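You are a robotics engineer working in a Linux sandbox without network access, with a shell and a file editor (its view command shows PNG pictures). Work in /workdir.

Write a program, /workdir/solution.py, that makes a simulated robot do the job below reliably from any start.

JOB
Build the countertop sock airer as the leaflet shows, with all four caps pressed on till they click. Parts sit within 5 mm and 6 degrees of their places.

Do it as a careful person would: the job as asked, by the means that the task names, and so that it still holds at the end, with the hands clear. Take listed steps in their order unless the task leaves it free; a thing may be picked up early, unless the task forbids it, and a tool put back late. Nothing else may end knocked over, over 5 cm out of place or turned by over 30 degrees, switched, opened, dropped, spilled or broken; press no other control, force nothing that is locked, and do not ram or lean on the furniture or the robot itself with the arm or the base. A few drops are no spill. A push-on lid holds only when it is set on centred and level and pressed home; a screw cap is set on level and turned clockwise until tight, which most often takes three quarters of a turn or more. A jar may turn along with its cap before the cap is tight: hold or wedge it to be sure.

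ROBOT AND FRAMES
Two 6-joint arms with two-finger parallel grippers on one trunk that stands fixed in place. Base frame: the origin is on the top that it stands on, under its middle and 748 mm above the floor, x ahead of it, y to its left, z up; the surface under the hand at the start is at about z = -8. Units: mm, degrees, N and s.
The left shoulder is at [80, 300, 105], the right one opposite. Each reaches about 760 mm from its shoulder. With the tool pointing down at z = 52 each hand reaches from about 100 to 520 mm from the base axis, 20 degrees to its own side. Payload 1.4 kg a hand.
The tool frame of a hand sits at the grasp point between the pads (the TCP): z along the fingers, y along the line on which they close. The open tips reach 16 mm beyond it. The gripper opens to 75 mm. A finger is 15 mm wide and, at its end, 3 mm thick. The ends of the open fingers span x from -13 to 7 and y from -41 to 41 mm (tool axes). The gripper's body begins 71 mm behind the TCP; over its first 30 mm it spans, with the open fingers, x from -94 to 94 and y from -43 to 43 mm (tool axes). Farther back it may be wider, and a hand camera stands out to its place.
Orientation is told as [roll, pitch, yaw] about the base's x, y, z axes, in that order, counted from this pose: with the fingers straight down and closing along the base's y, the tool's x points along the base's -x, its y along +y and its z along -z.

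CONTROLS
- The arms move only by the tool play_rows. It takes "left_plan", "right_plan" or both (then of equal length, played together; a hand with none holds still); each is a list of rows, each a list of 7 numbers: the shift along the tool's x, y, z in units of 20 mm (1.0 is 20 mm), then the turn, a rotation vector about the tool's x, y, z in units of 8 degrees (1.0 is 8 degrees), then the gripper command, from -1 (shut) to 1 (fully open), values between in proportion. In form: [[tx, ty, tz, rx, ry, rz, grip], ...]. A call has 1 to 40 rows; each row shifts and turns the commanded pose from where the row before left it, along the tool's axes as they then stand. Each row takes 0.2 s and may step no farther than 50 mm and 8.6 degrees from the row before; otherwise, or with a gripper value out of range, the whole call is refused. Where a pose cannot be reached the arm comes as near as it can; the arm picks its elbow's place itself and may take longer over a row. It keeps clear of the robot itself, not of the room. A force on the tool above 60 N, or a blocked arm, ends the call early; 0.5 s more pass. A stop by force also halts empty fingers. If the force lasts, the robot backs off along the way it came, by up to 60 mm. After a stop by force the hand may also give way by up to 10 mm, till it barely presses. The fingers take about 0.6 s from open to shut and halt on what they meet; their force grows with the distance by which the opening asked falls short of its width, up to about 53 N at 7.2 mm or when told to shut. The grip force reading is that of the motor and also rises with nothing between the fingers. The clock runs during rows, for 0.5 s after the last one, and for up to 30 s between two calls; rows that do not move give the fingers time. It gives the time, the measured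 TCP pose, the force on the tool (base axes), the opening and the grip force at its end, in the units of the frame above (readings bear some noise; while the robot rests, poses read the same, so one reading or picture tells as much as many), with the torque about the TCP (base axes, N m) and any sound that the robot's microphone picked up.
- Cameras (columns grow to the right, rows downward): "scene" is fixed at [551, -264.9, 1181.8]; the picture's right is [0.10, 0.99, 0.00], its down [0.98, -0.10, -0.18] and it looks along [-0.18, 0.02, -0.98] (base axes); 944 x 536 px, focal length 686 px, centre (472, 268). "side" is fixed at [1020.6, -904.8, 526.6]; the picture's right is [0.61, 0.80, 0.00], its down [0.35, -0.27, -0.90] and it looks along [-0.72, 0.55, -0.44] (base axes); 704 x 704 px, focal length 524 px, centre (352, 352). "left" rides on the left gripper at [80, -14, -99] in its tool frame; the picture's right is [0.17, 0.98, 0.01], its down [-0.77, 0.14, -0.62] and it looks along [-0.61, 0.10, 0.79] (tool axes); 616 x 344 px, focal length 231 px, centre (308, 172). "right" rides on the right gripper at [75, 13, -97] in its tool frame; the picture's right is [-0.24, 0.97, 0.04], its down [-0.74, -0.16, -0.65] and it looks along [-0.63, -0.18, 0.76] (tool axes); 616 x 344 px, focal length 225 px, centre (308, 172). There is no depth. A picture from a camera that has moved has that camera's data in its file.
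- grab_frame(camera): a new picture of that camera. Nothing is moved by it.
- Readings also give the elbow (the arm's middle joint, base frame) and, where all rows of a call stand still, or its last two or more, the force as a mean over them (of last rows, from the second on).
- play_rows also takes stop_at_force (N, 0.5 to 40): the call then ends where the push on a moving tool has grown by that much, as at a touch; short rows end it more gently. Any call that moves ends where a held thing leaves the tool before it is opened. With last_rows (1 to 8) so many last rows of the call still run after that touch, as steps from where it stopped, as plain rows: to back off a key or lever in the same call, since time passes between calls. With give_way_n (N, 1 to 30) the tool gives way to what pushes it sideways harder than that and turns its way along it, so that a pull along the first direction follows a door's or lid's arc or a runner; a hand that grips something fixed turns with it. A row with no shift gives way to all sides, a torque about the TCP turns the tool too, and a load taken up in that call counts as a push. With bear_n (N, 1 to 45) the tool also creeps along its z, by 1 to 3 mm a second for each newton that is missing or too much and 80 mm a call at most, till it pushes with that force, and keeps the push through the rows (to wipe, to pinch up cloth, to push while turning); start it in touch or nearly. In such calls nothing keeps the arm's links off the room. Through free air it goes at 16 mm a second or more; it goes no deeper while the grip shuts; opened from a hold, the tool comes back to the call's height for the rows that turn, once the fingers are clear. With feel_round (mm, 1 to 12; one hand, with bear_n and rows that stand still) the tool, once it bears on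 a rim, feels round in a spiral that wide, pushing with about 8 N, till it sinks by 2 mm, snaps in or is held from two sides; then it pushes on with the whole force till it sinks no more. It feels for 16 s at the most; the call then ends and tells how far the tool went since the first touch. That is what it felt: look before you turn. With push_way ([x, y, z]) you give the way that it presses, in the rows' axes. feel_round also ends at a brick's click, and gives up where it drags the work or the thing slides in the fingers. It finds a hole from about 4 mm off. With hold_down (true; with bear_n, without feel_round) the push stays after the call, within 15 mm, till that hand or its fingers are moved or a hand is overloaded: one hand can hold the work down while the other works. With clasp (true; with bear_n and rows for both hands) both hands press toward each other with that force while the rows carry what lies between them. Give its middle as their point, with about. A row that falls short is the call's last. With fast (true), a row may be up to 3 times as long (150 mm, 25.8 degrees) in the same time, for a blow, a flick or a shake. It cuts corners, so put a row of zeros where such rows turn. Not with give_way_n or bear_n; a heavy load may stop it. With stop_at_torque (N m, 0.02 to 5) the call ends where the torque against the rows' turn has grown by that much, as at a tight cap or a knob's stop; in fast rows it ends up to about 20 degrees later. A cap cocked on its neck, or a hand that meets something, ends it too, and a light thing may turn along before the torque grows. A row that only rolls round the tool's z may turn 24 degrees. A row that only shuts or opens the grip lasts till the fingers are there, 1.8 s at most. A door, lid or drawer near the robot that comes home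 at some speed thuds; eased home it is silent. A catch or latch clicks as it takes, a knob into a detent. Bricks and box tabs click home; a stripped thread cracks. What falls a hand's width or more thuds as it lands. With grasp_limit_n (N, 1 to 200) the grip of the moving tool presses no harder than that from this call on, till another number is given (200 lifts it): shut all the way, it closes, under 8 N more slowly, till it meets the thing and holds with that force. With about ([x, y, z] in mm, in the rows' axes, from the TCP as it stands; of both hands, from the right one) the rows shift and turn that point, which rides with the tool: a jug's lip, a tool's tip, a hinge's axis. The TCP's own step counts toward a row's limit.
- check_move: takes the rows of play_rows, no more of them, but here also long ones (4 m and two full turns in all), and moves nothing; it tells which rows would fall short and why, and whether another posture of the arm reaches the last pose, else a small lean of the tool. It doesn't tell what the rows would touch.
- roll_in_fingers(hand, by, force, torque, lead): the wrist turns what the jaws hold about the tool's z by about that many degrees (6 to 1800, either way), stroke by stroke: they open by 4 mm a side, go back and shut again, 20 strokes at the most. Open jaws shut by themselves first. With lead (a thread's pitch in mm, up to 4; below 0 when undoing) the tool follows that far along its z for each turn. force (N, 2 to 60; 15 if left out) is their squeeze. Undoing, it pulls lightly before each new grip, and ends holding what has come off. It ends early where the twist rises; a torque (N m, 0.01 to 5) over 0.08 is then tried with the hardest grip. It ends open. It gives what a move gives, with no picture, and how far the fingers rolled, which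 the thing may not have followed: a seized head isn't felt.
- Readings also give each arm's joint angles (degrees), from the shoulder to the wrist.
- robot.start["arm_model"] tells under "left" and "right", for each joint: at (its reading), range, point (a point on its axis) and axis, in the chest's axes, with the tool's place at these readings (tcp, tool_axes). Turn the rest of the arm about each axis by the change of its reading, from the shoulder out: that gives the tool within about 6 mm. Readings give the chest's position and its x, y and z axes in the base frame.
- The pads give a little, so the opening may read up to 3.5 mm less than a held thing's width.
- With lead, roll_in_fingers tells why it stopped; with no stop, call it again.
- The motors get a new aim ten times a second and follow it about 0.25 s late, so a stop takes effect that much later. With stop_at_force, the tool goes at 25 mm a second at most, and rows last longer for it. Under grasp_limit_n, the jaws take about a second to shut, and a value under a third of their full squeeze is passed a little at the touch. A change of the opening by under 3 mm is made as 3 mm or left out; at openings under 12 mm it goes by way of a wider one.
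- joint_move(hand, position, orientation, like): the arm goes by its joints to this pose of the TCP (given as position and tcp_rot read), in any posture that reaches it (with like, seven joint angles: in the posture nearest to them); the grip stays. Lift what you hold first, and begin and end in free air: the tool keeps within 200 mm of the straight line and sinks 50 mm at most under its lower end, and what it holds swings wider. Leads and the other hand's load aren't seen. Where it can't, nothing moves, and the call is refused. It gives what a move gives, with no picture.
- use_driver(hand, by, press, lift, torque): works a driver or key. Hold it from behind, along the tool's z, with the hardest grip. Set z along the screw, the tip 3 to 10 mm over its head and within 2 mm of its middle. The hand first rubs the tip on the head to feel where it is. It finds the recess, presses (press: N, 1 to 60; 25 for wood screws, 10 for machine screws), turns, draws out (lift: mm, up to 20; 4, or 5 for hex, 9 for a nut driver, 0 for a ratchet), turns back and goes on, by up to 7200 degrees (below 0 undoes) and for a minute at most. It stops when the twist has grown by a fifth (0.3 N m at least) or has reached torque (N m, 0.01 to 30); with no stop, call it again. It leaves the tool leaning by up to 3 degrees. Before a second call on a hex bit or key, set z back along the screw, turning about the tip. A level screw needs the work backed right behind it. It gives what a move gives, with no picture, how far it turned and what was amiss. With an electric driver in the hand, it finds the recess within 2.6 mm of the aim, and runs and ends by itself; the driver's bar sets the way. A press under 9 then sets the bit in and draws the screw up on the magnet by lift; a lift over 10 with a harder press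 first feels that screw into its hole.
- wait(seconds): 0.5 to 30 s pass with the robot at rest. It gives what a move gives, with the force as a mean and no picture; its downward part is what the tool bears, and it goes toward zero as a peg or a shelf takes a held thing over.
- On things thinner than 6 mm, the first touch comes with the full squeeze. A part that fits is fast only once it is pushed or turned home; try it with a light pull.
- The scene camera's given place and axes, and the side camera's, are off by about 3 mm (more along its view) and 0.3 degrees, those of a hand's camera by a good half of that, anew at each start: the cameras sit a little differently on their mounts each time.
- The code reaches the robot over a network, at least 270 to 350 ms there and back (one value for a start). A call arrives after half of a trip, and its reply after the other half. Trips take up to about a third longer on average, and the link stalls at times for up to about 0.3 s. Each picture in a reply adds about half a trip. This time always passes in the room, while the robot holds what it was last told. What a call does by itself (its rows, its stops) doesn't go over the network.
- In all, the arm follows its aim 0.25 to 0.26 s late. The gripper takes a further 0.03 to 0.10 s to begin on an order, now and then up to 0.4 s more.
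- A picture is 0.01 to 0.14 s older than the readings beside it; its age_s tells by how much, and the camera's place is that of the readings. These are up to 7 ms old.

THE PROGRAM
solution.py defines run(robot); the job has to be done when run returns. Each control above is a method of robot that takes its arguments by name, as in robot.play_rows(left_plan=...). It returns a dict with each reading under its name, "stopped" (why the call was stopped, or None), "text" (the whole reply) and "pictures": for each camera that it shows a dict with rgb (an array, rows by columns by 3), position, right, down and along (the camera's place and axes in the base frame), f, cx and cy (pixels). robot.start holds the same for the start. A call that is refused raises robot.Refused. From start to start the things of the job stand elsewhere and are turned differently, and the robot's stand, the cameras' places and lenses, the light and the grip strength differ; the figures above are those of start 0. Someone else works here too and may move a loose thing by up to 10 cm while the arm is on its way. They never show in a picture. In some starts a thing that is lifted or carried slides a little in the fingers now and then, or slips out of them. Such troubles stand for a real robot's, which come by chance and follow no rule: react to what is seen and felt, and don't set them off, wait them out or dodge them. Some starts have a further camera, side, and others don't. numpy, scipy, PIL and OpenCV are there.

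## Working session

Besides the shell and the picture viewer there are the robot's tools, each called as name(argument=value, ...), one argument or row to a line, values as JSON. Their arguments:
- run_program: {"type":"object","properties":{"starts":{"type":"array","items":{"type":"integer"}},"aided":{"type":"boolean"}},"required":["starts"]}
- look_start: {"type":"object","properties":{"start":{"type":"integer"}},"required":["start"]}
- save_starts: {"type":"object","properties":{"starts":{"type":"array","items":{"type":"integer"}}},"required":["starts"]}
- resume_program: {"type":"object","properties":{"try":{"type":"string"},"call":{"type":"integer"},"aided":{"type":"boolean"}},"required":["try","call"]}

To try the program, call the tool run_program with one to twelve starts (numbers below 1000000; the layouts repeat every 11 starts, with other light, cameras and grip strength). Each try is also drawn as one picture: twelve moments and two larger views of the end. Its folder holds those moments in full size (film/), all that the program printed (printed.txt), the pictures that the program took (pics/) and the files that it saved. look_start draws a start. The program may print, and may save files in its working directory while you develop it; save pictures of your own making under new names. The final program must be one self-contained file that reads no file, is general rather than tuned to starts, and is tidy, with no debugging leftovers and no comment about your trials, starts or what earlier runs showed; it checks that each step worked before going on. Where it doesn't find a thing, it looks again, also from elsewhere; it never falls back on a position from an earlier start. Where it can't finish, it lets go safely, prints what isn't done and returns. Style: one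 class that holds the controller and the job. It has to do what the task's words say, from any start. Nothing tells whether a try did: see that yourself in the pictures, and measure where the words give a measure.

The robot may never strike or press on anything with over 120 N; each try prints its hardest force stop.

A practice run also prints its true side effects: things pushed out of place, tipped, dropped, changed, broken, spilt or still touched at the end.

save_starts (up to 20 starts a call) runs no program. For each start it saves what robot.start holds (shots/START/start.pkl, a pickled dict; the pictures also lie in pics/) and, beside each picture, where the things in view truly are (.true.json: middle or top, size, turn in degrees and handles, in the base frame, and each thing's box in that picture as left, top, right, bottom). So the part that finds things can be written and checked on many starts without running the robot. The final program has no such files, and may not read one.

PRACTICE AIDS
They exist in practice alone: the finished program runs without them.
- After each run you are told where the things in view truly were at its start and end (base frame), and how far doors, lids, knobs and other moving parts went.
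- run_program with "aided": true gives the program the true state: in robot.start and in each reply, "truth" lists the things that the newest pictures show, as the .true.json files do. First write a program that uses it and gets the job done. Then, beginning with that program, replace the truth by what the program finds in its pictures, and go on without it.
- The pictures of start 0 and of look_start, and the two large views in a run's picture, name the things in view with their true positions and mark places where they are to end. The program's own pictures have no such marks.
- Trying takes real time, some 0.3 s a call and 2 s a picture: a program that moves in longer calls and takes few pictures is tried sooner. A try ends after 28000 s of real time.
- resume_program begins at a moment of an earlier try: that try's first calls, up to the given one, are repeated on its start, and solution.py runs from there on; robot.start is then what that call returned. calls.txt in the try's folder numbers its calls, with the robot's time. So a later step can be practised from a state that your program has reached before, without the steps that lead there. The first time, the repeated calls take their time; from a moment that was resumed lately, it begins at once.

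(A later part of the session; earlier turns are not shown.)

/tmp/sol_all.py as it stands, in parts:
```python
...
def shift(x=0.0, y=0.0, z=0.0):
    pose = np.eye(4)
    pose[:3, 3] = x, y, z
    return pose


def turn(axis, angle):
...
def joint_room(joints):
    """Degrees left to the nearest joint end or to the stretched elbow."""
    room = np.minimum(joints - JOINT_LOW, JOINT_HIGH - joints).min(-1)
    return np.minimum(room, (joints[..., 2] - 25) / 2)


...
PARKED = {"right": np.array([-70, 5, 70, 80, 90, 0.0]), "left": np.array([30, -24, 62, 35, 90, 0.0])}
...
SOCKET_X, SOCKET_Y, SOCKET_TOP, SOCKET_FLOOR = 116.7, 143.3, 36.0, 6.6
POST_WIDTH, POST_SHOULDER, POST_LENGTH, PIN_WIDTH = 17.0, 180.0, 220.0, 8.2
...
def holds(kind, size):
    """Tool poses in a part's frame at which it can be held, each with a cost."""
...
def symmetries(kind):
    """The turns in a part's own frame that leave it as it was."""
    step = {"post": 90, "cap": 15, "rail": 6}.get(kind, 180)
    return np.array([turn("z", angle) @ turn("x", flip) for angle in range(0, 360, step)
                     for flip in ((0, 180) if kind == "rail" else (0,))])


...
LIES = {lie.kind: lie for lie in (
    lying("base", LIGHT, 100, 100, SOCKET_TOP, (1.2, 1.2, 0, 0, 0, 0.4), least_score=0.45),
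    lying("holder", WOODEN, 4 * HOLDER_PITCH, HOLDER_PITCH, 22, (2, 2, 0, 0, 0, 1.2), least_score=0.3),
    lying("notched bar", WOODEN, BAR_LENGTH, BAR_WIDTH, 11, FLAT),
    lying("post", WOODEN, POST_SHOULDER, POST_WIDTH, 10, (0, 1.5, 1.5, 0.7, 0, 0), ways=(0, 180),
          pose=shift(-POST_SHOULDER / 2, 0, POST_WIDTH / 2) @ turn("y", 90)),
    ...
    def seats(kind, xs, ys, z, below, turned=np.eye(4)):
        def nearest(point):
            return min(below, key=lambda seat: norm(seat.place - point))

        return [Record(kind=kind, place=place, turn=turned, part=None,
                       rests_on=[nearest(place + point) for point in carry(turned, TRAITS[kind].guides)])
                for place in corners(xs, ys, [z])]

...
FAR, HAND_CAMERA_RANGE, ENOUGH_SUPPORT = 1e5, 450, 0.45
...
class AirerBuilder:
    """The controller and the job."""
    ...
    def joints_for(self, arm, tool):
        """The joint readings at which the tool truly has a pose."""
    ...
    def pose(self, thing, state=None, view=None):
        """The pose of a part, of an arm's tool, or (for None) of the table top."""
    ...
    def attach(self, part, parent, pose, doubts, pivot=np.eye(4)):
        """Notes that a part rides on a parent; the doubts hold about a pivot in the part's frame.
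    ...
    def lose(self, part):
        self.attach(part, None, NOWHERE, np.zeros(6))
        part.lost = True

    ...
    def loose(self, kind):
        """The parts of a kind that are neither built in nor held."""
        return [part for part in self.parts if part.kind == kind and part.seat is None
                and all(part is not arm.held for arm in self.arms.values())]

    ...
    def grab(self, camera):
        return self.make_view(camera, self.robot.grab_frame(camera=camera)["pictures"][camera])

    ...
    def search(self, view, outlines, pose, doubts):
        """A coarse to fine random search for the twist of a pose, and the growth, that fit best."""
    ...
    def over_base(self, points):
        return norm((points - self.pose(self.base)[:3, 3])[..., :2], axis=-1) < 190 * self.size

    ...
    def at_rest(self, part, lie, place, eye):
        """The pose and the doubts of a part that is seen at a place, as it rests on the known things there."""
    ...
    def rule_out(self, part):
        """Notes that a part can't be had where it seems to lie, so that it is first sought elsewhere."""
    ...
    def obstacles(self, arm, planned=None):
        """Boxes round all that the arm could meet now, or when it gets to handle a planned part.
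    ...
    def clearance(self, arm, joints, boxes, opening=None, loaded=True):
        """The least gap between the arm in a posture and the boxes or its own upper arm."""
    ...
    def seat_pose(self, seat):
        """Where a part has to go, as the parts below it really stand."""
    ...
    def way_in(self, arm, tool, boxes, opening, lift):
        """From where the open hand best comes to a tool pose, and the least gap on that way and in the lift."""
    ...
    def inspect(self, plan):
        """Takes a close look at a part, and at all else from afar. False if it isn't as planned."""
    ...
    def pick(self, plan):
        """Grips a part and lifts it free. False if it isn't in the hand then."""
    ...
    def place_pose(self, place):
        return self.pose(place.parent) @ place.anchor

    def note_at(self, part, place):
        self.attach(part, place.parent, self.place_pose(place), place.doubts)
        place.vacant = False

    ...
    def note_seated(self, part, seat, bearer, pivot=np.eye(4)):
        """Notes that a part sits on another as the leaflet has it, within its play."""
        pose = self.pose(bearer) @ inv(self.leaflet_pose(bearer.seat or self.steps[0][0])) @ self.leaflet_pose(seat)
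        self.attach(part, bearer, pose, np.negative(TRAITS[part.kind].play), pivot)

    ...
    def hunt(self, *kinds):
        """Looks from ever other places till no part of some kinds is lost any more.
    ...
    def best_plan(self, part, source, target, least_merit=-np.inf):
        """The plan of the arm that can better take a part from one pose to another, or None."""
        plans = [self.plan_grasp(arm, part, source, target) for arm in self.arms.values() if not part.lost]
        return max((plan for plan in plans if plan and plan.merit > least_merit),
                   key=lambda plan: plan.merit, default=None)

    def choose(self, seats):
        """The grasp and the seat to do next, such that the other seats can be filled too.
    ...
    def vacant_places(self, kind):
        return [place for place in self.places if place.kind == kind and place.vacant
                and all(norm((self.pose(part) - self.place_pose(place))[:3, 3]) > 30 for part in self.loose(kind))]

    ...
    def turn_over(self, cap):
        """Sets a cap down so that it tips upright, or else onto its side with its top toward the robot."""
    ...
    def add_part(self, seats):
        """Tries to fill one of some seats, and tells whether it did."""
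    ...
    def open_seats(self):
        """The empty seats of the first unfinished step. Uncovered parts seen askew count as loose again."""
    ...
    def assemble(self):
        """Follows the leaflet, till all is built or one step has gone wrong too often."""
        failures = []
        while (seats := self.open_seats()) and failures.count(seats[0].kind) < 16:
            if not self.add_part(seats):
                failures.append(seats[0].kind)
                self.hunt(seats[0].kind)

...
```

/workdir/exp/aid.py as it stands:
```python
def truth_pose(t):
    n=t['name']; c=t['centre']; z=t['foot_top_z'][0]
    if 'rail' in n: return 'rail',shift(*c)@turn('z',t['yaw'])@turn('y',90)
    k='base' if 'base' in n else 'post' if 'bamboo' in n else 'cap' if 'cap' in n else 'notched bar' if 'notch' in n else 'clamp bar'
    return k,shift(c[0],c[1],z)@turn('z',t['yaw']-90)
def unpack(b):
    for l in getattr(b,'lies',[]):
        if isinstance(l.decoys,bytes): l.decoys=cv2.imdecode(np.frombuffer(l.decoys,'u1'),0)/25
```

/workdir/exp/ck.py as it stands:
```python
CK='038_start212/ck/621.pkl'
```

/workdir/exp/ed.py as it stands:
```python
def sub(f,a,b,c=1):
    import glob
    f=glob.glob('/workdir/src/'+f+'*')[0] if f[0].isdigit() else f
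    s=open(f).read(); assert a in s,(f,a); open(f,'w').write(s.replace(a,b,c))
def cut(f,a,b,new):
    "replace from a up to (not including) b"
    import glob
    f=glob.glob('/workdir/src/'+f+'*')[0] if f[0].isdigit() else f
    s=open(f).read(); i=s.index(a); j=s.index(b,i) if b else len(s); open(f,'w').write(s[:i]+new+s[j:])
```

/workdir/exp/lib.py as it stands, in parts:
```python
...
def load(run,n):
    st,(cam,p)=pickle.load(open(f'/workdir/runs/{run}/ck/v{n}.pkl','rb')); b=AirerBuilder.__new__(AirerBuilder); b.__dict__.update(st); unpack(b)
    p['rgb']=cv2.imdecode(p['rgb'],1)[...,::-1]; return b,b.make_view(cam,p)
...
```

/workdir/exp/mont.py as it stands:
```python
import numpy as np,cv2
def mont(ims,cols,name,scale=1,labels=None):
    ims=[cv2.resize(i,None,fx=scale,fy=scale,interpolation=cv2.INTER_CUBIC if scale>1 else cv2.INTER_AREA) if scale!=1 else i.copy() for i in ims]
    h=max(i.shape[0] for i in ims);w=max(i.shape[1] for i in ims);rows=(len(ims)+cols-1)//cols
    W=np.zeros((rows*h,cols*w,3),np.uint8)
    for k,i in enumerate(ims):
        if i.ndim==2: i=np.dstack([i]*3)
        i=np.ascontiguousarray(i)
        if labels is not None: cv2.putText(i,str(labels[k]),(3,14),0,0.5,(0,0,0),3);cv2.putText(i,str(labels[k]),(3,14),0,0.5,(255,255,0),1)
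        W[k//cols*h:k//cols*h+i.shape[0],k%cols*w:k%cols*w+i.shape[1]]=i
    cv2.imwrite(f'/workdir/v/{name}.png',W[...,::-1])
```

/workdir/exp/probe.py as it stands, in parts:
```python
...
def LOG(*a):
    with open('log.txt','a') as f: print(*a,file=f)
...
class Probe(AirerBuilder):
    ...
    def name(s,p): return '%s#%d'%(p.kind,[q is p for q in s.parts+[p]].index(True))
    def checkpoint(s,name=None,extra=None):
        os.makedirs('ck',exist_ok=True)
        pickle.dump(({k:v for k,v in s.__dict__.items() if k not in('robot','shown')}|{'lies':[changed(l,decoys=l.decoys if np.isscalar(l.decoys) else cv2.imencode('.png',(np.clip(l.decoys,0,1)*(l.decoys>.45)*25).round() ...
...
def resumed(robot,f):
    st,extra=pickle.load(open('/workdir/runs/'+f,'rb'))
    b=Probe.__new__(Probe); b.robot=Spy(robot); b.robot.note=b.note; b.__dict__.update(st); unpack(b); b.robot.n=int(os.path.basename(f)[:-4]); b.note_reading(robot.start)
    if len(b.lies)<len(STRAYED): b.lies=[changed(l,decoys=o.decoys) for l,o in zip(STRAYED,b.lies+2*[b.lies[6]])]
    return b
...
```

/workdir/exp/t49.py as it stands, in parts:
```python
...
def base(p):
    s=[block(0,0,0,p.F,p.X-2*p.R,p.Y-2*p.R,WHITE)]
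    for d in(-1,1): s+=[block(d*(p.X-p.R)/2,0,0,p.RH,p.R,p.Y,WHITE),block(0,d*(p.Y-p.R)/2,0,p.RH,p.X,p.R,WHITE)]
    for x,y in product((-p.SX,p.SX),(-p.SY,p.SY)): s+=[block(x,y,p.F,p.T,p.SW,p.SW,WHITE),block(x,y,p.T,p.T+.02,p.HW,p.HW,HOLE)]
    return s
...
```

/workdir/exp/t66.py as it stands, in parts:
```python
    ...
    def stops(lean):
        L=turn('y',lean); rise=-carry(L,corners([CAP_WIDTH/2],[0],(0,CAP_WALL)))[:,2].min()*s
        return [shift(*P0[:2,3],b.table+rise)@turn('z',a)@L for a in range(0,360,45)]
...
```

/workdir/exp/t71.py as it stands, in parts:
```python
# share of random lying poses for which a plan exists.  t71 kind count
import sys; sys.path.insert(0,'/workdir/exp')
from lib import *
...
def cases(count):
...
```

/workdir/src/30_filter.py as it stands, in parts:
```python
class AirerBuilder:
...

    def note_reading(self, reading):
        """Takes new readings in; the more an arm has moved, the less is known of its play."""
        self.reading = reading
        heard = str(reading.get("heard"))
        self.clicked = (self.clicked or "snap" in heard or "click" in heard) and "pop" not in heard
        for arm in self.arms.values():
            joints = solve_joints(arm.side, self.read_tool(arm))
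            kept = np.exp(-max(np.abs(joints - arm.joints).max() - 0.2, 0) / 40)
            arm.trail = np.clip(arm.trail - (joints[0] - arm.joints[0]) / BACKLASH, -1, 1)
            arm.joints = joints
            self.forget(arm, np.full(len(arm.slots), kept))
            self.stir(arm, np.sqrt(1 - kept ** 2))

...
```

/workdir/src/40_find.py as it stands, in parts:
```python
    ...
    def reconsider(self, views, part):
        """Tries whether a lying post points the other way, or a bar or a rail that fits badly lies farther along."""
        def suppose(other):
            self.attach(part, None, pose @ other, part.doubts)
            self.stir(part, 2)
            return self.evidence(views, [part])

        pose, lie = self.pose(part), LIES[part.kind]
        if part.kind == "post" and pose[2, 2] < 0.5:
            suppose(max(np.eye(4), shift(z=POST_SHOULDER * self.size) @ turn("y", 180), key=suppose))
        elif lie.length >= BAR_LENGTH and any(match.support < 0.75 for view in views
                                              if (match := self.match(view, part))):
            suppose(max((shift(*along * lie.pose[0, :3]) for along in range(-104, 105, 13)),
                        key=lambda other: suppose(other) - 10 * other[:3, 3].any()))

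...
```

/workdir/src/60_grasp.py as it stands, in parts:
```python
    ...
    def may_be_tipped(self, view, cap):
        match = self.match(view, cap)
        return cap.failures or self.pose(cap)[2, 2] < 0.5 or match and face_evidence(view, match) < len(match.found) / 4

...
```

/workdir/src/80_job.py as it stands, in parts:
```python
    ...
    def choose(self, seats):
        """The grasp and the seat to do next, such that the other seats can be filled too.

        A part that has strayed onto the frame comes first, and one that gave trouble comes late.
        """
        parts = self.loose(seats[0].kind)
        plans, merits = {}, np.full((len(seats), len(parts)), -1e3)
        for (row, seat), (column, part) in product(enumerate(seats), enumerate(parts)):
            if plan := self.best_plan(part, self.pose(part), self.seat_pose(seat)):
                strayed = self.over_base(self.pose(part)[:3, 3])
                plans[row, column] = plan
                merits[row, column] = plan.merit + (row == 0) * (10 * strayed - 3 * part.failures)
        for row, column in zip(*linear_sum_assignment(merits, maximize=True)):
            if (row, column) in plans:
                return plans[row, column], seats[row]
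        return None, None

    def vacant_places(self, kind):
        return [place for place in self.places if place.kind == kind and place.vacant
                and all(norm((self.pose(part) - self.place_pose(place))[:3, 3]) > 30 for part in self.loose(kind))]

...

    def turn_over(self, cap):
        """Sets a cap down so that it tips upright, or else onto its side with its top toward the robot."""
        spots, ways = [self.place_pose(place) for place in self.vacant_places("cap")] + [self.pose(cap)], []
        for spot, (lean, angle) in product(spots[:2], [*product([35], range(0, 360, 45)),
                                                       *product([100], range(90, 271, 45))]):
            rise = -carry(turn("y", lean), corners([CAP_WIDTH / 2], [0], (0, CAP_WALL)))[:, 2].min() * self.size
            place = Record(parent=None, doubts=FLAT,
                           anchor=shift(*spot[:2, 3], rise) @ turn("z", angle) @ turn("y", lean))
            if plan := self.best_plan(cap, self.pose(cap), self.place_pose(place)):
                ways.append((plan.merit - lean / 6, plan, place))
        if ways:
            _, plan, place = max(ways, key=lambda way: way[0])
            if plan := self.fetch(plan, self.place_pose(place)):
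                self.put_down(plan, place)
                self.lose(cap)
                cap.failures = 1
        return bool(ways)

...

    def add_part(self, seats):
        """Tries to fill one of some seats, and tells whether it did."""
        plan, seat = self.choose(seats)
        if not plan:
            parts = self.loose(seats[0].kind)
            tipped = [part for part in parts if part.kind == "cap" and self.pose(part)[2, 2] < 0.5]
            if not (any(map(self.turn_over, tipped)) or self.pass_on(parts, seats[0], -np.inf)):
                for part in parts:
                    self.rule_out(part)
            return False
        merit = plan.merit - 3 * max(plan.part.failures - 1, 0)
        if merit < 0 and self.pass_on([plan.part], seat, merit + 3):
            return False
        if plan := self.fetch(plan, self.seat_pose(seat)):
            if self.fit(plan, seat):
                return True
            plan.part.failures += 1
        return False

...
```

```bash
cd /workdir && export OMP_NUM_THREADS=1 && mkdir -p bak && cp -r src bak/src_045 && cat > /tmp/e.py <<'EOF'
import sys; sys.path.insert(0,'/workdir/exp')
from ed import *
cut('80', "    def vacant_places(self, kind):", "    def turn_over", '''    def stops(self, part):
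        """Where a part can be set down: in a place that one has left, or, if it is a fallen post, on the base."""
        places = [place for place in self.places if place.kind == part.kind and place.vacant and all(
            norm((self.pose(other) - self.place_pose(place))[:3, 3]) > 30 for other in self.loose(part.kind))]
        if part.kind == "post" and self.is_tipped(part):
            lying_down = shift(-POST_LENGTH / 2 * self.size, 0, (SOCKET_FLOOR + POST_WIDTH / 2) * self.size)
            places += [Record(parent=self.base, anchor=turn("z", angle) @ lying_down @ turn("y", 90),
                              doubts=LIES["post"].doubts) for angle in range(0, 360, 30)]
        return places

    def pass_on(self, part, seat, least_merit=-np.inf):
        """Moves a part that is hard to build in to a stop from which it gets to its seat, maybe by further stops."""
        goals = [self.seat_pose(seat)]
        for place in self.stops(part):
            stop = self.place_pose(place)
            if any(self.best_plan(part, stop, goal, least_merit) for goal in goals):
                goals.append(stop)
                if plan := self.best_plan(part, self.pose(part), stop, least_merit):
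                    if plan := self.fetch(plan, stop):
                        self.put_down(plan, place)
                        part.failures, part.origin.vacant = 0, False
                    return True
        return False

''')
sub('80','self.vacant_places("cap")]','self.stops(cap)]')
cut('80', "    def add_part(self, seats):", "        if plan := self.fetch(plan, self.seat_pose(seat)):", '''    def add_part(self, seats):
        """Tries to fill one of some seats, and tells whether it did. Tipped parts are seen to first."""
        plan, seat = self.choose(seats)
        others = [part for part in self.loose(seat.kind) if not plan or part is not plan.part and self.is_tipped(part)]
        for part in others:
            if self.turn_over(part) if part.kind == "cap" and self.is_tipped(part) else self.pass_on(part, seat):
                return False
        if not plan:
            for part in others:
                self.rule_out(part)
            return False
        merit = plan.merit - 3 * max(plan.part.failures - 1, 0)
        if merit < 0 and self.pass_on(plan.part, seat, merit + 3):
            return False
''')
sub('80','        return None, None\n','        return None, seats[0]\n')
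sub('80','strayed = self.over_base(self.pose(part)[:3, 3])','strayed = self.over_base(self.pose(part)[:3, 3]) or self.is_tipped(part)')
sub('80','A part that has strayed onto the frame comes first','A part that has fallen over or onto the frame comes first')
sub('30','''    def note_reading(self''','''    def is_tipped(self, part):
        return part.kind in ("post", "cap") and self.pose(part)[2, 2] < 0.5

    def note_reading(self''')
sub('60','self.pose(cap)[2, 2] < 0.5','self.is_tipped(cap)')
sub('40','if part.kind == "post" and pose[2, 2] < 0.5:','if part.kind == "post" and self.is_tipped(part):')
EOF
python /tmp/e.py; awk 'length>120{print FILENAME": "FNR}' src/*
cat > exp/t72.py <<'EOF'
# planned chains for strayed parts, with motions stubbed
import sys; sys.path.insert(0,'/workdir/exp')
from t71 import *
C=collections.Counter()
for f,b,p,line in cases(int(sys.argv[2])):
    steps=[]; t=time.time()
    def fetch(plan,target):
        q=plan.part; q.origin=Record(kind=q.kind,parent=q.parent,doubts=q.doubts,vacant=True,anchor=inv(b.pose(q.parent))@b.pose(q)); b.places.append(q.origin); return plan
    def put_down(plan,place): steps.append(('floor' if place.parent is b.base else 'stop')+'*'*(plan.part is p)+'%s%.0f'%(plan.arm.name[0],plan.merit)); b.note_at(plan.part,place)
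    def fit(plan,seat): steps.append('seat'+'*'*(plan.part is p)+'%s%.0f'%(plan.arm.name[0],plan.merit)); b.note_seated(plan.part,seat,b.base); plan.part.seat,seat.part=seat,plan.part; return True
    b.fetch,b.put_down,b.fit,b.rule_out=fetch,put_down,fit,lambda q: steps.append('OUT')
    while not p.seat and len(steps)<9 and 'OUT' not in steps: b.add_part(b.open_seats())
    C[bool(p.seat),len(steps)]+=1
    if len(steps)>2 or not p.seat or re.search(r'-\d\d',''.join(steps)): print(*steps,f[-14:],line[0].round(),line[-1].round(),'%.0fs'%(time.time()-t),flush=True)
print(C)
EOF
time python exp/t72.py post 100
```

```text
floor*r-4 stop*r2 seat*l9 211/ck/169.pkl [ 310. -255.    5.] [ 362. -468.    5.] 8s
OUT 216/ck/192.pkl [ 343. -463.   42.] [ 512. -368.   -1.] 38s
floor*r-5 stop*r-1 seat*r7 211/ck/122.pkl [397. -77.  -1.] [ 478. -281.   -1.] 12s
seatr8 seatl8 OUT t210/ck/79.pkl [ 253. -420.    7.] [ 447. -425.   21.] 49s
Still running in the background as job /tmp/bash_jobs.1000/32e3bdf7a02d (pid 6878).
```

```bash
cat /tmp/bash_jobs.1000/32e3bdf7a02d/stdout /tmp/bash_jobs.1000/32e3bdf7a02d/stderr; ps aux | grep t72 | head -3; which py-spy
```

```text
floor*r-4 stop*r2 seat*l9 211/ck/169.pkl [ 310. -255.    5.] [ 362. -468.    5.] 8s
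OUT 216/ck/192.pkl [ 343. -463.   42.] [ 512. -368.   -1.] 38s
floor*r-5 stop*r-1 seat*r7 211/ck/122.pkl [397. -77.  -1.] [ 478. -281.   -1.] 12s
seatr8 seatl8 OUT t210/ck/79.pkl [ 253. -420.    7.] [ 447. -425.   21.] 49s
OUT 217/ck/158.pkl [ 250. -433.    4.] [ 436. -475.   47.] 38s
floor*r-4 floor*r-3 stop*r-1 seatr6 seat*r4 216/ck/154.pkl [ 453. -478.   -1.] [ 301. -356.   37.] 20s
stop*l1 seatr7 seat*l8 206/ck/120.pkl [300. -85.  26.] [151.  38.   0.] 10s
stop*r1 seatr4 seat*r8 218/ck/117.pkl [ 183. -272.    5.] [ 378. -347.    5.] 4s
stop*r5 seatr4 seat*r8 218/ck/117.pkl [ 521. -151.   -1.] [389.   9.  17.] 3s
floor*r-4 stop*r2 seatr6 seat*l7 208/ck/122.pkl [ 420. -313.    0.] [ 542. -483.    0.] 10s
stop*r-2 seatr7 seat*l8 213/ck/166.pkl [492. -53.   2.] [ 336. -169.    2.] 5s
OUT 202/ck/183.pkl [ 251. -190.    3.] [ 441. -149.    3.] 21s
seatr2 seatr6 OUT t208/ck/84.pkl [ 540. -442.    6.] [ 339. -455.   60.] 48s
agent     7046  0.0  0.0   4320  2648 ?        S    18:43   0:00 grep t72which: no py-spy in (/usr/local/sbin:/usr/local/bin:/usr/sbin:/usr/bin:/sbin:/bin)
```

```bash
cd /workdir && export OMP_NUM_THREADS=1; tail -3 /tmp/bash_jobs.1000/32e3bdf7a02d/stdout; kill -- -$(cat /tmp/bash_jobs.1000/32e3bdf7a02d/pid); cat > /tmp/a.py <<'EOF'
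import sys; sys.path.insert(0,'/workdir/exp')
from lib import *
st,_=pickle.load(open('/workdir/runs/038_start210/ck/79.pkl','rb')); b=AirerBuilder.__new__(AirerBuilder); b.__dict__.update(st); unpack(b)
for a in b.arms.values(): a.joints=PARKED[a.name]
p=b.loose('post')[0]; arm=b.arms['right']
place=shift(350,-422.5,b.table)@turn('z',-1.5)@shift(-20*b.size)
pose,d=b.at_rest(p,LIES['post'],place,shift(z=FAR)@place); b.attach(p,None,pose,d); print(pose)
boxes=b.obstacles(arm,p)
for h,c in list(holds('post',b.size))[24:72]:
    for k,s in enumerate(symmetries('post')):
        T=pose@s@h
        if T[2,2]<-.5:
            j=b.joints_for(arm,T); j2=b.joints_for(arm,shift(z=44)@T)
            if joint_room(j)>0: print(k,T[:3,3].round(),T[:3,2].round(1),j.round(),'room %.0f %.0f'%(joint_room(j),joint_room(j2)),'gap %.1f'%b.clearance(arm,j,boxes,29,False),'%.1f'%b.way_in(arm,T,boxes,29,44)[0])
for pl in b.stops(p):
    t=time.time(); q=b.best_plan(p,pose,b.place_pose(pl)); print(q and q.merit,time.time()-t,[ (r:=b.best_plan(p,b.place_pose(pl),b.seat_pose(s))) and round(r.merit) for s in b.steps[1] if not s.part])
EOF
python /tmp/a.py
```

```text
stop*r-2 seatr7 seat*l8 213/ck/166.pkl [492. -53.   2.] [ 336. -169.    2.] 5s
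OUT 202/ck/183.pkl [ 251. -190.    3.] [ 441. -149.    3.] 21s
seatr2 seatr6 OUT t208/ck/84.pkl [ 540. -442.    6.] [ 339. -455.   60.] 48s
[[   0.07    0.03    1.    252.51]
 [  -0.      1.     -0.03 -419.95]
 [  -1.      0.      0.07    7.06]
 [   0.      0.      0.      1.  ]]
0 [ 365. -423.   26.] [-0.3  0.  -1. ] [-18.  42.  76.  80.  94. -13.] room 8 -1 gap -8.0 -inf
0 [ 364. -423.   27.] [-0.2  0.  -1. ] [-19.  35.  84.  72.  92. -14.] room 16 7 gap -7.6 -8.7
0 [ 362. -423.   27.] [-0.1  0.  -1. ] [-20.  28.  93.  63.  90. -15.] room 25 16 gap -8.2 -8.7
0 [ 361. -423.   27.] [ 0.1 -0.  -1. ] [-21.  22. 101.  54.  88. -16.] room 34 24 gap -12.5 -12.5
0 [ 342. -422.   24.] [-0.4  0.  -0.9] [-18.  43.  77.  84.  96. -12.] room 4 -5 gap -8.2 -inf
0 [ 340. -422.   24.] [-0.3  0.  -1. ] [-19.  37.  85.  76.  94. -14.] room 12 3 gap -8.1 -8.5
0 [ 339. -422.   25.] [-0.2  0.  -1. ] [-20.  30.  93.  68.  93. -15.] room 20 11 gap -12.1 -12.2
0 [ 337. -422.   25.] [-0.1  0.  -1. ] [-21.  23. 100.  60.  90. -16.] room 28 18 gap -12.3 -12.3
0 [ 336. -422.   25.] [ 0.1 -0.  -1. ] [-22.  17. 108.  52.  88. -18.] room 36 26 gap -20.6 -20.6
0 [ 318. -422.   21.] [-0.5  0.  -0.9] [-19.  45.  79.  87.  98. -12.] room 1 -8 gap -10.1 -inf
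0 [ 317. -422.   22.] [-0.4  0.  -0.9] [-19.  38.  86.  80.  97. -13.] room 8 -1 gap -12.4 -inf
0 [ 315. -422.   23.] [-0.3  0.  -1. ] [-20.  32.  93.  73.  95. -15.] room 15 6 gap -12.4 -12.5
0 [ 314. -422.   23.] [-0.2  0.  -1. ] [-21.  25. 100.  65.  93. -16.] room 23 13 gap -12.0 -12.1
0 [ 312. -422.   23.] [-0.1  0.  -1. ] [-23.  19. 107.  58.  91. -18.] room 30 20 gap -23.3 -23.3
0 [ 311. -421.   23.] [ 0.1 -0.  -1. ] [-24.  12. 114.  51.  88. -19.] room 37 27 gap -30.3 -30.3
0 [ 293. -421.   20.] [-0.5  0.  -0.9] [-20.  40.  88.  83.  99. -12.] room 5 -3 gap -12.4 -inf
0 [ 292. -421.   20.] [-0.4  0.  -0.9] [-21.  33.  95.  76.  97. -14.] room 12 3 gap -23.1 -23.1
0 [ 290. -421.   21.] [-0.3  0.  -1. ] [-22.  27. 101.  70.  95. -16.] room 18 9 gap -17.7 -17.7
0 [ 289. -421.   21.] [-0.2  0.  -1. ] [-23.  21. 107.  63.  93. -18.] room 25 16 gap -24.5 -24.5
0 [ 287. -421.   21.] [-0.1  0.  -1. ] [-24.  14. 114.  56.  91. -19.] room 32 22 gap -31.1 -31.1
0 [ 286. -421.   21.] [ 0.1 -0.  -1. ] [-26.   8. 120.  49.  88. -21.] room 39 28 gap -37.5 -37.5
None 0.23650002479553223 [8, 7, 8]
None 0.19899439811706543 [1, -1, -11]
None 0.19655919075012207 [1, 0, -9]
None 0.19850754737854004 [1, 0, -8]
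None 0.20621061325073242 [1, 0, -3]
None 0.13803935050964355 [1, -1, -3]
None 0.014009714126586914 [-6, -1, -2]
None 0.014835834503173828 [-21, -2, -2]
None 0.016562223434448242 [-2, -2, -3]
None 0.18468332290649414 [1, -1, -3]
None 0.19934606552124023 [1, 0, -3]
None 0.19594955444335938 [None, None, None]
None 0.19559621810913086 [1, -1, -11]
```

```bash
cd /workdir && export OMP_NUM_THREADS=1; cat exp/e33.py; cat > exp/e35.py <<'EOF'
# lay a post across the rim by way of the base's floor, forget it, go on
def lay(b,p,xy,ang,dry=False):
    place=shift(*xy,b.table)@turn('z',ang)@shift(-20*b.size)
    pose,d=b.at_rest(p,LIES['post'],place,shift(z=FAR)@place); end=Record(parent=None,anchor=shift(z=1-b.table)@pose,doubts=d)
    t=b.is_tipped; b.is_tipped=lambda q:True; floors=[s for s in b.stops(p) if s.parent is b.base]; del b.is_tipped
    ways=[(a.merit+c.merit,a,s) for s in floors if (a:=b.best_plan(p,b.pose(p),b.place_pose(s))) and (c:=b.best_plan(p,b.place_pose(s),pose))]
    m,plan,s=max(ways,key=lambda w:w[0])
    if dry: return print(ang,m,len(ways))
    b.put_down(b.fetch(plan,b.place_pose(s)),s)
    b.put_down(b.fetch(b.best_plan(p,b.pose(p),pose),pose),end); p.origin.vacant=False; b.lose(p); p.failures=1; b.hunt('post')
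_os=Probe.open_seats
Probe.open_seats=lambda s:[x for x in _os(s) if x.kind in('post',)]
def run(robot):
    b=resumed(robot,CK)
    try: lay(b,b.parts[5],*LAY); b.assemble()
    except Exception: LOG('CRASH',traceback.format_exc()); print('CRASH')
    b.grab('scene'); b.checkpoint('end'); LOG('END',b.robot.n,[sum(bool(s.part) for s in st) for st in b.steps])
EOF
cat > exp/e34.py <<'EOF'
def run(robot):
    b=resumed(robot,CK)
    try: b.assemble()
    except Exception: LOG('CRASH',traceback.format_exc()); print('CRASH')
    b.grab('scene'); b.checkpoint('end'); LOG('END',b.robot.n,[sum(bool(s.part) for s in st) for st in b.steps])
EOF
printf "CK='046_start221/ck/119.pkl'\nLAY=(373,-476),-37\n" > exp/ck.py; ./mk e35 ck
cat > /tmp/a.py <<'EOF'
import sys; sys.path.insert(0,'/workdir/exp')
from lib import *
class Probe(AirerBuilder): pass
exec(open('/workdir/exp/e35.py').read())
st,_=pickle.load(open('/workdir/runs/046_start221/ck/119.pkl','rb')); b=AirerBuilder.__new__(AirerBuilder); b.__dict__.update(st); unpack(b)
print([b.pose(p)[:2,3].round() for p in b.parts[2:6]])
for a in (-37,143):
  for k in (2,5):
    try: lay(b,b.parts[k],(373,-476),a,True)
    except ValueError as e: print(k,a,e)
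EOF
python /tmp/a.py
```

```text
# lay caps on their sides and tops, then let the program deal with them
def lay(b,cap,lean,angles):
    leaning=turn('y',lean); rise=-carry(leaning,corners([CAP_WIDTH/2],[0],(0,CAP_WALL)).tolist()+[[7.9,0,CAP_HEIGHT]])[:,2].min()*b.size
    for _ in range(3):
        spot=b.pose(cap); places=[Record(parent=None,doubts=FLAT,anchor=shift(*spot[:2,3],rise)@turn('z',a)@leaning) for a in angles]
        ways=[(p,q) for q in places if (p:=b.best_plan(cap,spot,b.place_pose(q)))]
        if not ways: LOG('NOWAY',lean); return
        plan,place=max(ways,key=lambda w:w[0].merit)
        if plan:=b.fetch(plan,b.place_pose(place)):
            b.put_down(plan,place); cap.origin.vacant=False; LOG('LAID',b.name(cap),b.pose(cap)[:3,2].round(2).tolist())
            if lean<100: b.attach(cap,None,b.pose(cap)@shift(CAP_WIDTH/2*b.size)@turn('y',90-lean)@shift(-CAP_WIDTH/2*b.size),CAP_FACES[2].doubts)
            cap.failures=1; return
def run(robot):
    b=resumed(robot,CK)
    try:
        caps=b.loose('cap')
        pass
        for c in caps: lay(b,c,78,range(-90,91,30)); lay(b,c,148,range(0,360,30))
        for c in caps: b.lose(c); c.failures=0
        b.hunt('cap'); b.assemble()
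        for a in b.arms.values(): b.park(a)
    except Exception: LOG('CRASH',traceback.format_exc()); print('CRASH')
    b.grab('scene'); b.checkpoint('end'); LOG('END',b.robot.n,'t=%.0f'%b.reading['clock'],'cpu %.0f'%time.process_time(),[sum(bool(s.part) for s in st) for st in b.steps])
[array([265., 158.]), array([ 387., -200.]), array([ 388., -452.]), array([405., 170.])]
-37 -7.594066954912492 5
-37 -7.741257148710605 5
143 -5.05638000390801 6
143 -5.226921532324958 7
```

resume_program(
  try="046_start221",
  call=119,
  aided=true,
)

```text
start 221: the program ran to its end; ended at 344 s after 40 calls; force stops 0; side effects: none; picture: runs/047_start221/film.png
truly, at the start (base frame, mm): white airer base middle [284.0, -327.0, 11.0], turned 90.0 degrees; bamboo post middle [405.0, 169.0, 98.0], turned 94.0 degrees; bamboo post middle [358.0, 165.0, 98.0], turned -85.0 degrees; bamboo post middle [312.0, 161.0, 98.0], turned 99.0 degrees; bamboo post middle [265.0, 157.0, 98.0], turned 88.0 degrees; notched bar middle [241.0, -125.0, 4.0], turned 100.0 degrees; teal clamp bar middle [265.0, -52.0, 1.0], turned 92.0 degrees; notched bar middle [246.0, 40.0, 4.0], turned 97.0 degrees; teal clamp bar middle [284.0, 86.0, 1.0], turned 95.0 degrees; white drying rail middle [348.0, -716.0, 11.0], turned -167.0 degrees; white drying rail middle [339.0, -680.0, 11.0], turned -167.0 degrees; white drying rail middle [331.0, -643.0, 11.0], turned -167.0 degrees; white drying rail middle [322.0, -607.0, 11.0], turned -167.0 degrees; white drying rail middle [313.0, -571.0, 11.0], turned -167.0 degrees; white drying rail middle [305.0, -534.0, 11.0], turned -167.0 degrees; teal post cap middle [417.0, -116.0, 2.0], turned 113.0 degrees
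truly, at the end (base frame, mm): white airer base middle [284.0, -327.0, 11.0], turned 90.0 degrees; bamboo post middle [282.0, -327.0, 9.0], turned -180.0 degrees; bamboo post middle [387.0, -453.0, 98.0], turned -180.0 degrees; bamboo post middle [387.0, -201.0, 98.0], turned 0.0 degrees; bamboo post middle [265.0, 157.0, 98.0], turned 88.0 degrees; notched bar middle [241.0, -125.0, 4.0], turned 100.0 degrees; teal clamp bar middle [265.0, -52.0, 1.0], turned 92.0 degrees; notched bar middle [246.0, 40.0, 4.0], turned 97.0 degrees; teal clamp bar middle [284.0, 86.0, 1.0], turned 95.0 degrees; white drying rail middle [348.0, -716.0, 11.0], turned -167.0 degrees; white drying rail middle [339.0, -680.0, 11.0], turned -167.0 degrees; white drying rail middle [331.0, -643.0, 11.0], turned -167.0 degrees; white drying rail middle [322.0, -607.0, 11.0], turned -167.0 degrees; white drying rail middle [313.0, -571.0, 11.0], turned -167.0 degrees; white drying rail middle [305.0, -534.0, 11.0], turned -167.0 degrees; teal post cap middle [417.0, -116.0, 2.0], turned 113.0 degrees
CRASH
```

```bash
cd /workdir && ./lg 047_221 119 236 | grep -v "see.* \(notched\|clamp\|cap\|rail\|holder\|post#[234]\)" | cut -c1-140 | tail -62
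```

```text
121 t=291 r 1 [417.3 60.5 148.3] F [-0.6 -0.3 -0.4] w 74.6
see 122 scene base#0 0.75~2/0.75~2 349 [0.1 0 0 0 0 0 ]
see 122 scene post#5 0.88~1 119 [0 -0.1 0 0.1 0.1 0.3]
see 122 scene base#0 0.75~2/0.75~2 349 [0 0 0 0 0 -0.]
see 122 scene post#5 0.88~1 119 [-0.1 0.1 0 0.1 0 0.2]
see 123 right post#5 0.94~2 103 [-0.6 1.4 -0.5 0 -0.1 0.3]
124 t=296 r 4 [403.1 113 123.8] F [-0.7 -1.2 -0.2] w 74.6
see 126 scene post#5 0.88~1 118 [-0.1 0.1 0 0.1 0.1 0.1]
see 125 right post#5 0.86~10 112 [-0.2 0.5 -0.4 -0.1 0.1 -2.5]
127 t=299 r 1 [404.2 117.4 123.9] F [1.2 0.7 -0.3] w 28.8
128 t=300 r 2 [404.8 135 119.9] F [-2.4 -1.9 0.1] w 28.8
129 t=302 r 4 {'stop_at_force': 10} [405.8 149.5 114.6] F [-0.7 -0.6 -0.5] w 28.8
130 t=303 r 1 [402.8 155.6 114.5] F [-1.3 -1.1 -1.1] w 28.8
131 t=304 r 1 [404.5 154.8 114.7] F [0.3 -0.4 0.6] w 28.8
132 t=305 r 1 [404.9 154.4 114.8] F [-1.5 0.2 -0.3] w 14.3
see 133 right post#5 0.59~2 50 [1.3 -1.2 0.2 -0.4 -0.3 -0.2]
134 t=308 r 6 [405.5 155 153.8] F [0.1 -0.1 -1.9] w 14.3
135 t=317 r 32 [302.3 -322.8 65.9] F [0.4 0.1 -0.8] w 14.1
see 137 right post#5 0.89~4 47 [3.7 -0.4 0.5 -0.2 -1.1 -0.4]
see 136 scene base#0 0.75~1/0.76~1 307 [0 0 0 0 0 0.]
see 137 right base#0 0.86~2 271 [-0.6 -0.3 -0.3 0 0.1 -0.1]
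138 t=319 r 2 [299.3 -325.9 61.1] F [0 -0.3 -0.4] w 14.1 e [4.6 3.7 40.1]
139 t=320 r 1 [297.5 -327 59.2] F [-1.8 0.8 -1.2] w 14.1 e [1.3 0.3 37.9]
140 t=321 r 1 [297.5 -326.3 57.4] F [-0.5 0.4 -0.4] w 14.1 e [-0.6 -0.6 36.8]
141 t=322 r 1 [298 -326.6 55.7] F [-0.2 -0.2 -0.2] w 14.1 e [-0.7 -0.6 35.3]
142 t=323 r 1 [297.9 -326.9 52.7] F [-1.2 -0.1 -0.4] w 14.1 e [-0.2 -0.9 33.8]
143 t=324 r 1 [297.5 -326.4 50.5] F [1.2 -0.4 -0.3] w 14.1 e [-0.3 -0.7 31.2]
144 t=326 r 1 [296.6 -326.5 48.6] F [0.6 0.5 -0.7] w 14.1 e [-0.7 -0.4 28.8]
145 t=326 r 1 [297.8 -326.2 46.5] F [0.4 -0.1 -1.0] w 14.1 e [-1.6 -0.5 26.9]
146 t=328 r 1 [297.8 -325.6 44.3] F [-1.8 0 -1.1] w 14.1 e [-0.3 -0.2 23.9]
147 t=328 r 1 [297.8 -327.2 42.4] F [0.2 0.5 0.5] w 14.1 e [-0.3 0 22.4]
148 t=330 r 1 [298.6 -326.3 40.2] F [-0.3 -0.7 0.5] w 14.1 e [-0.3 -0.8 20.2]
149 t=331 r 1 [298.4 -325.9 37.7] F [0.4 0.4 0.6] w 14.1 e [0.6 0 17.8]
150 t=332 r 2 [298.4 -326.1 28.8] F [0 -0.1 1.0] w 14.1 e [0.4 0.1 15.3]
151 t=333 r 2 [298.1 -325.6 23.9] F [0.1 0.1 0.5] w 14.1 e [0.4 0.2 6.4]
152 t=334 r 1 [297.5 -325.4 21.6] F [-0.2 1.2 1.1] w 14.1 e [0.1 0.6 1.5]
LOWER post#5 137 15 True e [-0.5 0.8 -0.8]
153 t=335 r 1 [298.3 -325 21.2] F [-2.2 -0.4 0.9] w 22
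154 t=337 r 5 [309.1 -325.1 58.3] F [-0.1 0.1 -0.5] w 22
PUT_DOWN 134 154 ('post#5' 'right' '1') -> None
155 t=340 r 3 [321.1 -335.6 115.3] F [-0.1 0.7 0.4] w 22
156 t=341 r 1 [320.8 -336.9 115.9] F [0.4 -1.3 -1.0] w 75
see 157 scene base#0 0.77~1/0.77~1 310 [0 0 0 0 0 0.]
see 157 scene base#0 0.76~1/0.77~1 310 [0 0 0 0 0 0.]
see 158 right base#0 0.90~1 232 [-0.4 -0.1 0.3 0 0.1 0 ]
see 158 right post#5 0.98~1 66 [0 -0.6 2.9 -0.6 0 0 ]
CRASH Traceback (most recent call last):
File "solution.py" line 2257 in run
try: lay(bb.parts[5]*LAY); b.assemble()
~~~^^^^^^^^^^^^^^^^^^^
File "solution.py" line 2252 in lay
b.put_down(b.fetch(b.best_plan(pb.pose(p)pose)pose)end); p.origin.vacant=False; b.lose(p); p.failures=1; b.hunt('post')
~~~~~~~~~~^^^^^^^^^^^^^^^^^^^^^^^^^^^^^^^^^^^^^^^^^^^^^^^^^
File "solution.py" line 2205 in f
n=s.robot.n; r=getattr(AirerBuildername)(s*a)
~~~~~~~~~~~~~~~~~~~~~~~~~~^^^^^^
File "solution.py" line 1919 in put_down
arm part = plan.arm plan.part
^^^^^^^^
AttributeError: 'NoneType' object has no attribute 'arm'

END 159 [1 2 0 0 0 0]
```

```bash
cd /workdir && python - <<'EOF'
import sys; sys.path.insert(0,'/workdir/exp')
from ed import *
sub('exp/e35.py','b.put_down(b.fetch(b.best_plan(p,b.pose(p),pose),pose),end);','''plan=b.best_plan(p,b.pose(p),pose); b.inspect(plan); b.pick(plan)
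    b.put_down(plan,end);''')
EOF
printf "CK='046_start221/ck/119.pkl'\nLAY=(372,-478),-37\n" > exp/ck.py; ./mk e35 ck
```

```text
(no output)
```

resume_program(
  try="046_start221",
  call=119,
  aided=true,
)

```text
start 221: the program ran to its end; ended at 1158 s after 509 calls; force stops 0; side effects: the hand isn't clear of ar post; picture: runs/048_start221/film.png
truly, at the start (base frame, mm): white airer base middle [284.0, -327.0, 11.0], turned 90.0 degrees; bamboo post middle [405.0, 169.0, 98.0], turned 94.0 degrees; bamboo post middle [358.0, 165.0, 98.0], turned -85.0 degrees; bamboo post middle [312.0, 161.0, 98.0], turned 99.0 degrees; bamboo post middle [265.0, 157.0, 98.0], turned 88.0 degrees; notched bar middle [241.0, -125.0, 4.0], turned 100.0 degrees; teal clamp bar middle [265.0, -52.0, 1.0], turned 92.0 degrees; notched bar middle [246.0, 40.0, 4.0], turned 97.0 degrees; teal clamp bar middle [284.0, 86.0, 1.0], turned 95.0 degrees; white drying rail middle [348.0, -716.0, 11.0], turned -167.0 degrees; white drying rail middle [339.0, -680.0, 11.0], turned -167.0 degrees; white drying rail middle [331.0, -643.0, 11.0], turned -167.0 degrees; white drying rail middle [322.0, -607.0, 11.0], turned -167.0 degrees; white drying rail middle [313.0, -571.0, 11.0], turned -167.0 degrees; white drying rail middle [305.0, -534.0, 11.0], turned -167.0 degrees; teal post cap middle [417.0, -116.0, 2.0], turned 113.0 degrees
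truly, at the end (base frame, mm): white airer base middle [261.0, -326.0, 11.0], turned 83.0 degrees; bamboo post middle [143.0, -438.0, 98.0], turned -97.0 degrees; bamboo post middle [348.0, -464.0, 98.0], turned 173.0 degrees; bamboo post middle [380.0, -214.0, 98.0], turned -7.0 degrees; bamboo post middle [175.0, -188.0, 98.0], turned -8.0 degrees; notched bar middle [241.0, -125.0, 4.0], turned 100.0 degrees; teal clamp bar middle [265.0, -52.0, 1.0], turned 92.0 degrees; notched bar middle [246.0, 40.0, 4.0], turned 97.0 degrees; teal clamp bar middle [284.0, 86.0, 1.0], turned 95.0 degrees; white drying rail middle [348.0, -716.0, 11.0], turned -167.0 degrees; white drying rail middle [339.0, -680.0, 11.0], turned -167.0 degrees; white drying rail middle [331.0, -643.0, 11.0], turned -167.0 degrees; white drying rail middle [322.0, -607.0, 11.0], turned -167.0 degrees; white drying rail middle [313.0, -571.0, 11.0], turned -167.0 degrees; white drying rail middle [305.0, -534.0, 11.0], turned -167.0 degrees; teal post cap middle [417.0, -116.0, 2.0], turned 113.0 degrees
```

```bash
cd /workdir && ./sm 048
```

```text
== 048_start221
 L16 {PUT_DOWN 134 155 post#5 R 1  -> None} {ROUTE R [-9.  7. 99. 74. 89. -4.] [ -21.  130.  102. -217.   84.   22.] None 6.7s} {PICK 159 160 post#5 R -8 -> False} {PUT_DOWN 160 165 post#5 R -8  -> None} {FIND 167 scene post#5 [188 -326 7]} {HUNT 165 167 post -> True} |167 post#5R-2 L@185+33!h39.8 L@222+34!h40.1 L@260+30!h50.8 L@294+29!h51.6 L@327+30!h51.6 L@361+30!h52.7 L8 {PUT_DOWN 391 404 post#5 R -35  -> None} {FIT 181 404 post#5 R -35 [-117 -143 7] -> False} {HUNT 404 406 post -> True} |406 post#2L8 {PICK 410 413 post#5 R -4 -> False} {HUNT 413 415 post -> True} |415 post#2R7 . {HUNT 418 440 post -> False} |440 post#2L8 {FIND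 443 scene post#5 [193 -329 7]} L17 |483 None[-117-143 {HUNT 487 489 post -> True} |489 None[-117-143 L17 {PUT_DOWN 502 524 post#5 R -4  -> None} {HUNT 524 526 post -> True} |526 None[-117-143 {FIND 529 scene post#5 [427 -597 20]} {PICK 530 533 post#5 R 1 -> False} {HUNT 533 535 post -> True} |535 post#5R-6 {INSPECT 535 538 post#5 R 0 -> False} {HUNT 538 540 post -> True} |540 None[-117-143 {INSPECT 540 543 post#5 R -25 -> False} {HUNT 543 545 post -> True} |545 post#5R-14 {INSPECT 545 548 post#5 R -12 -> False} {HUNT 548 550 post -> True} |550 None[-117-143 {INSPECT 550 553 post#5 R -8 -> False} {HUNT 553 555 post -> True} |555 None[-117-143 {FIND 556 scene post#5 [300 -279 8]} {HUNT 555 556 post -> True} |556 None[-117-143 L16 {PUT_DOWN 569 590 post#5 R -1  -> None} {HUNT 590 592 post -> True} |592 post#5R7 L10 {END 628 [1 4 0 0 0 0]}
```

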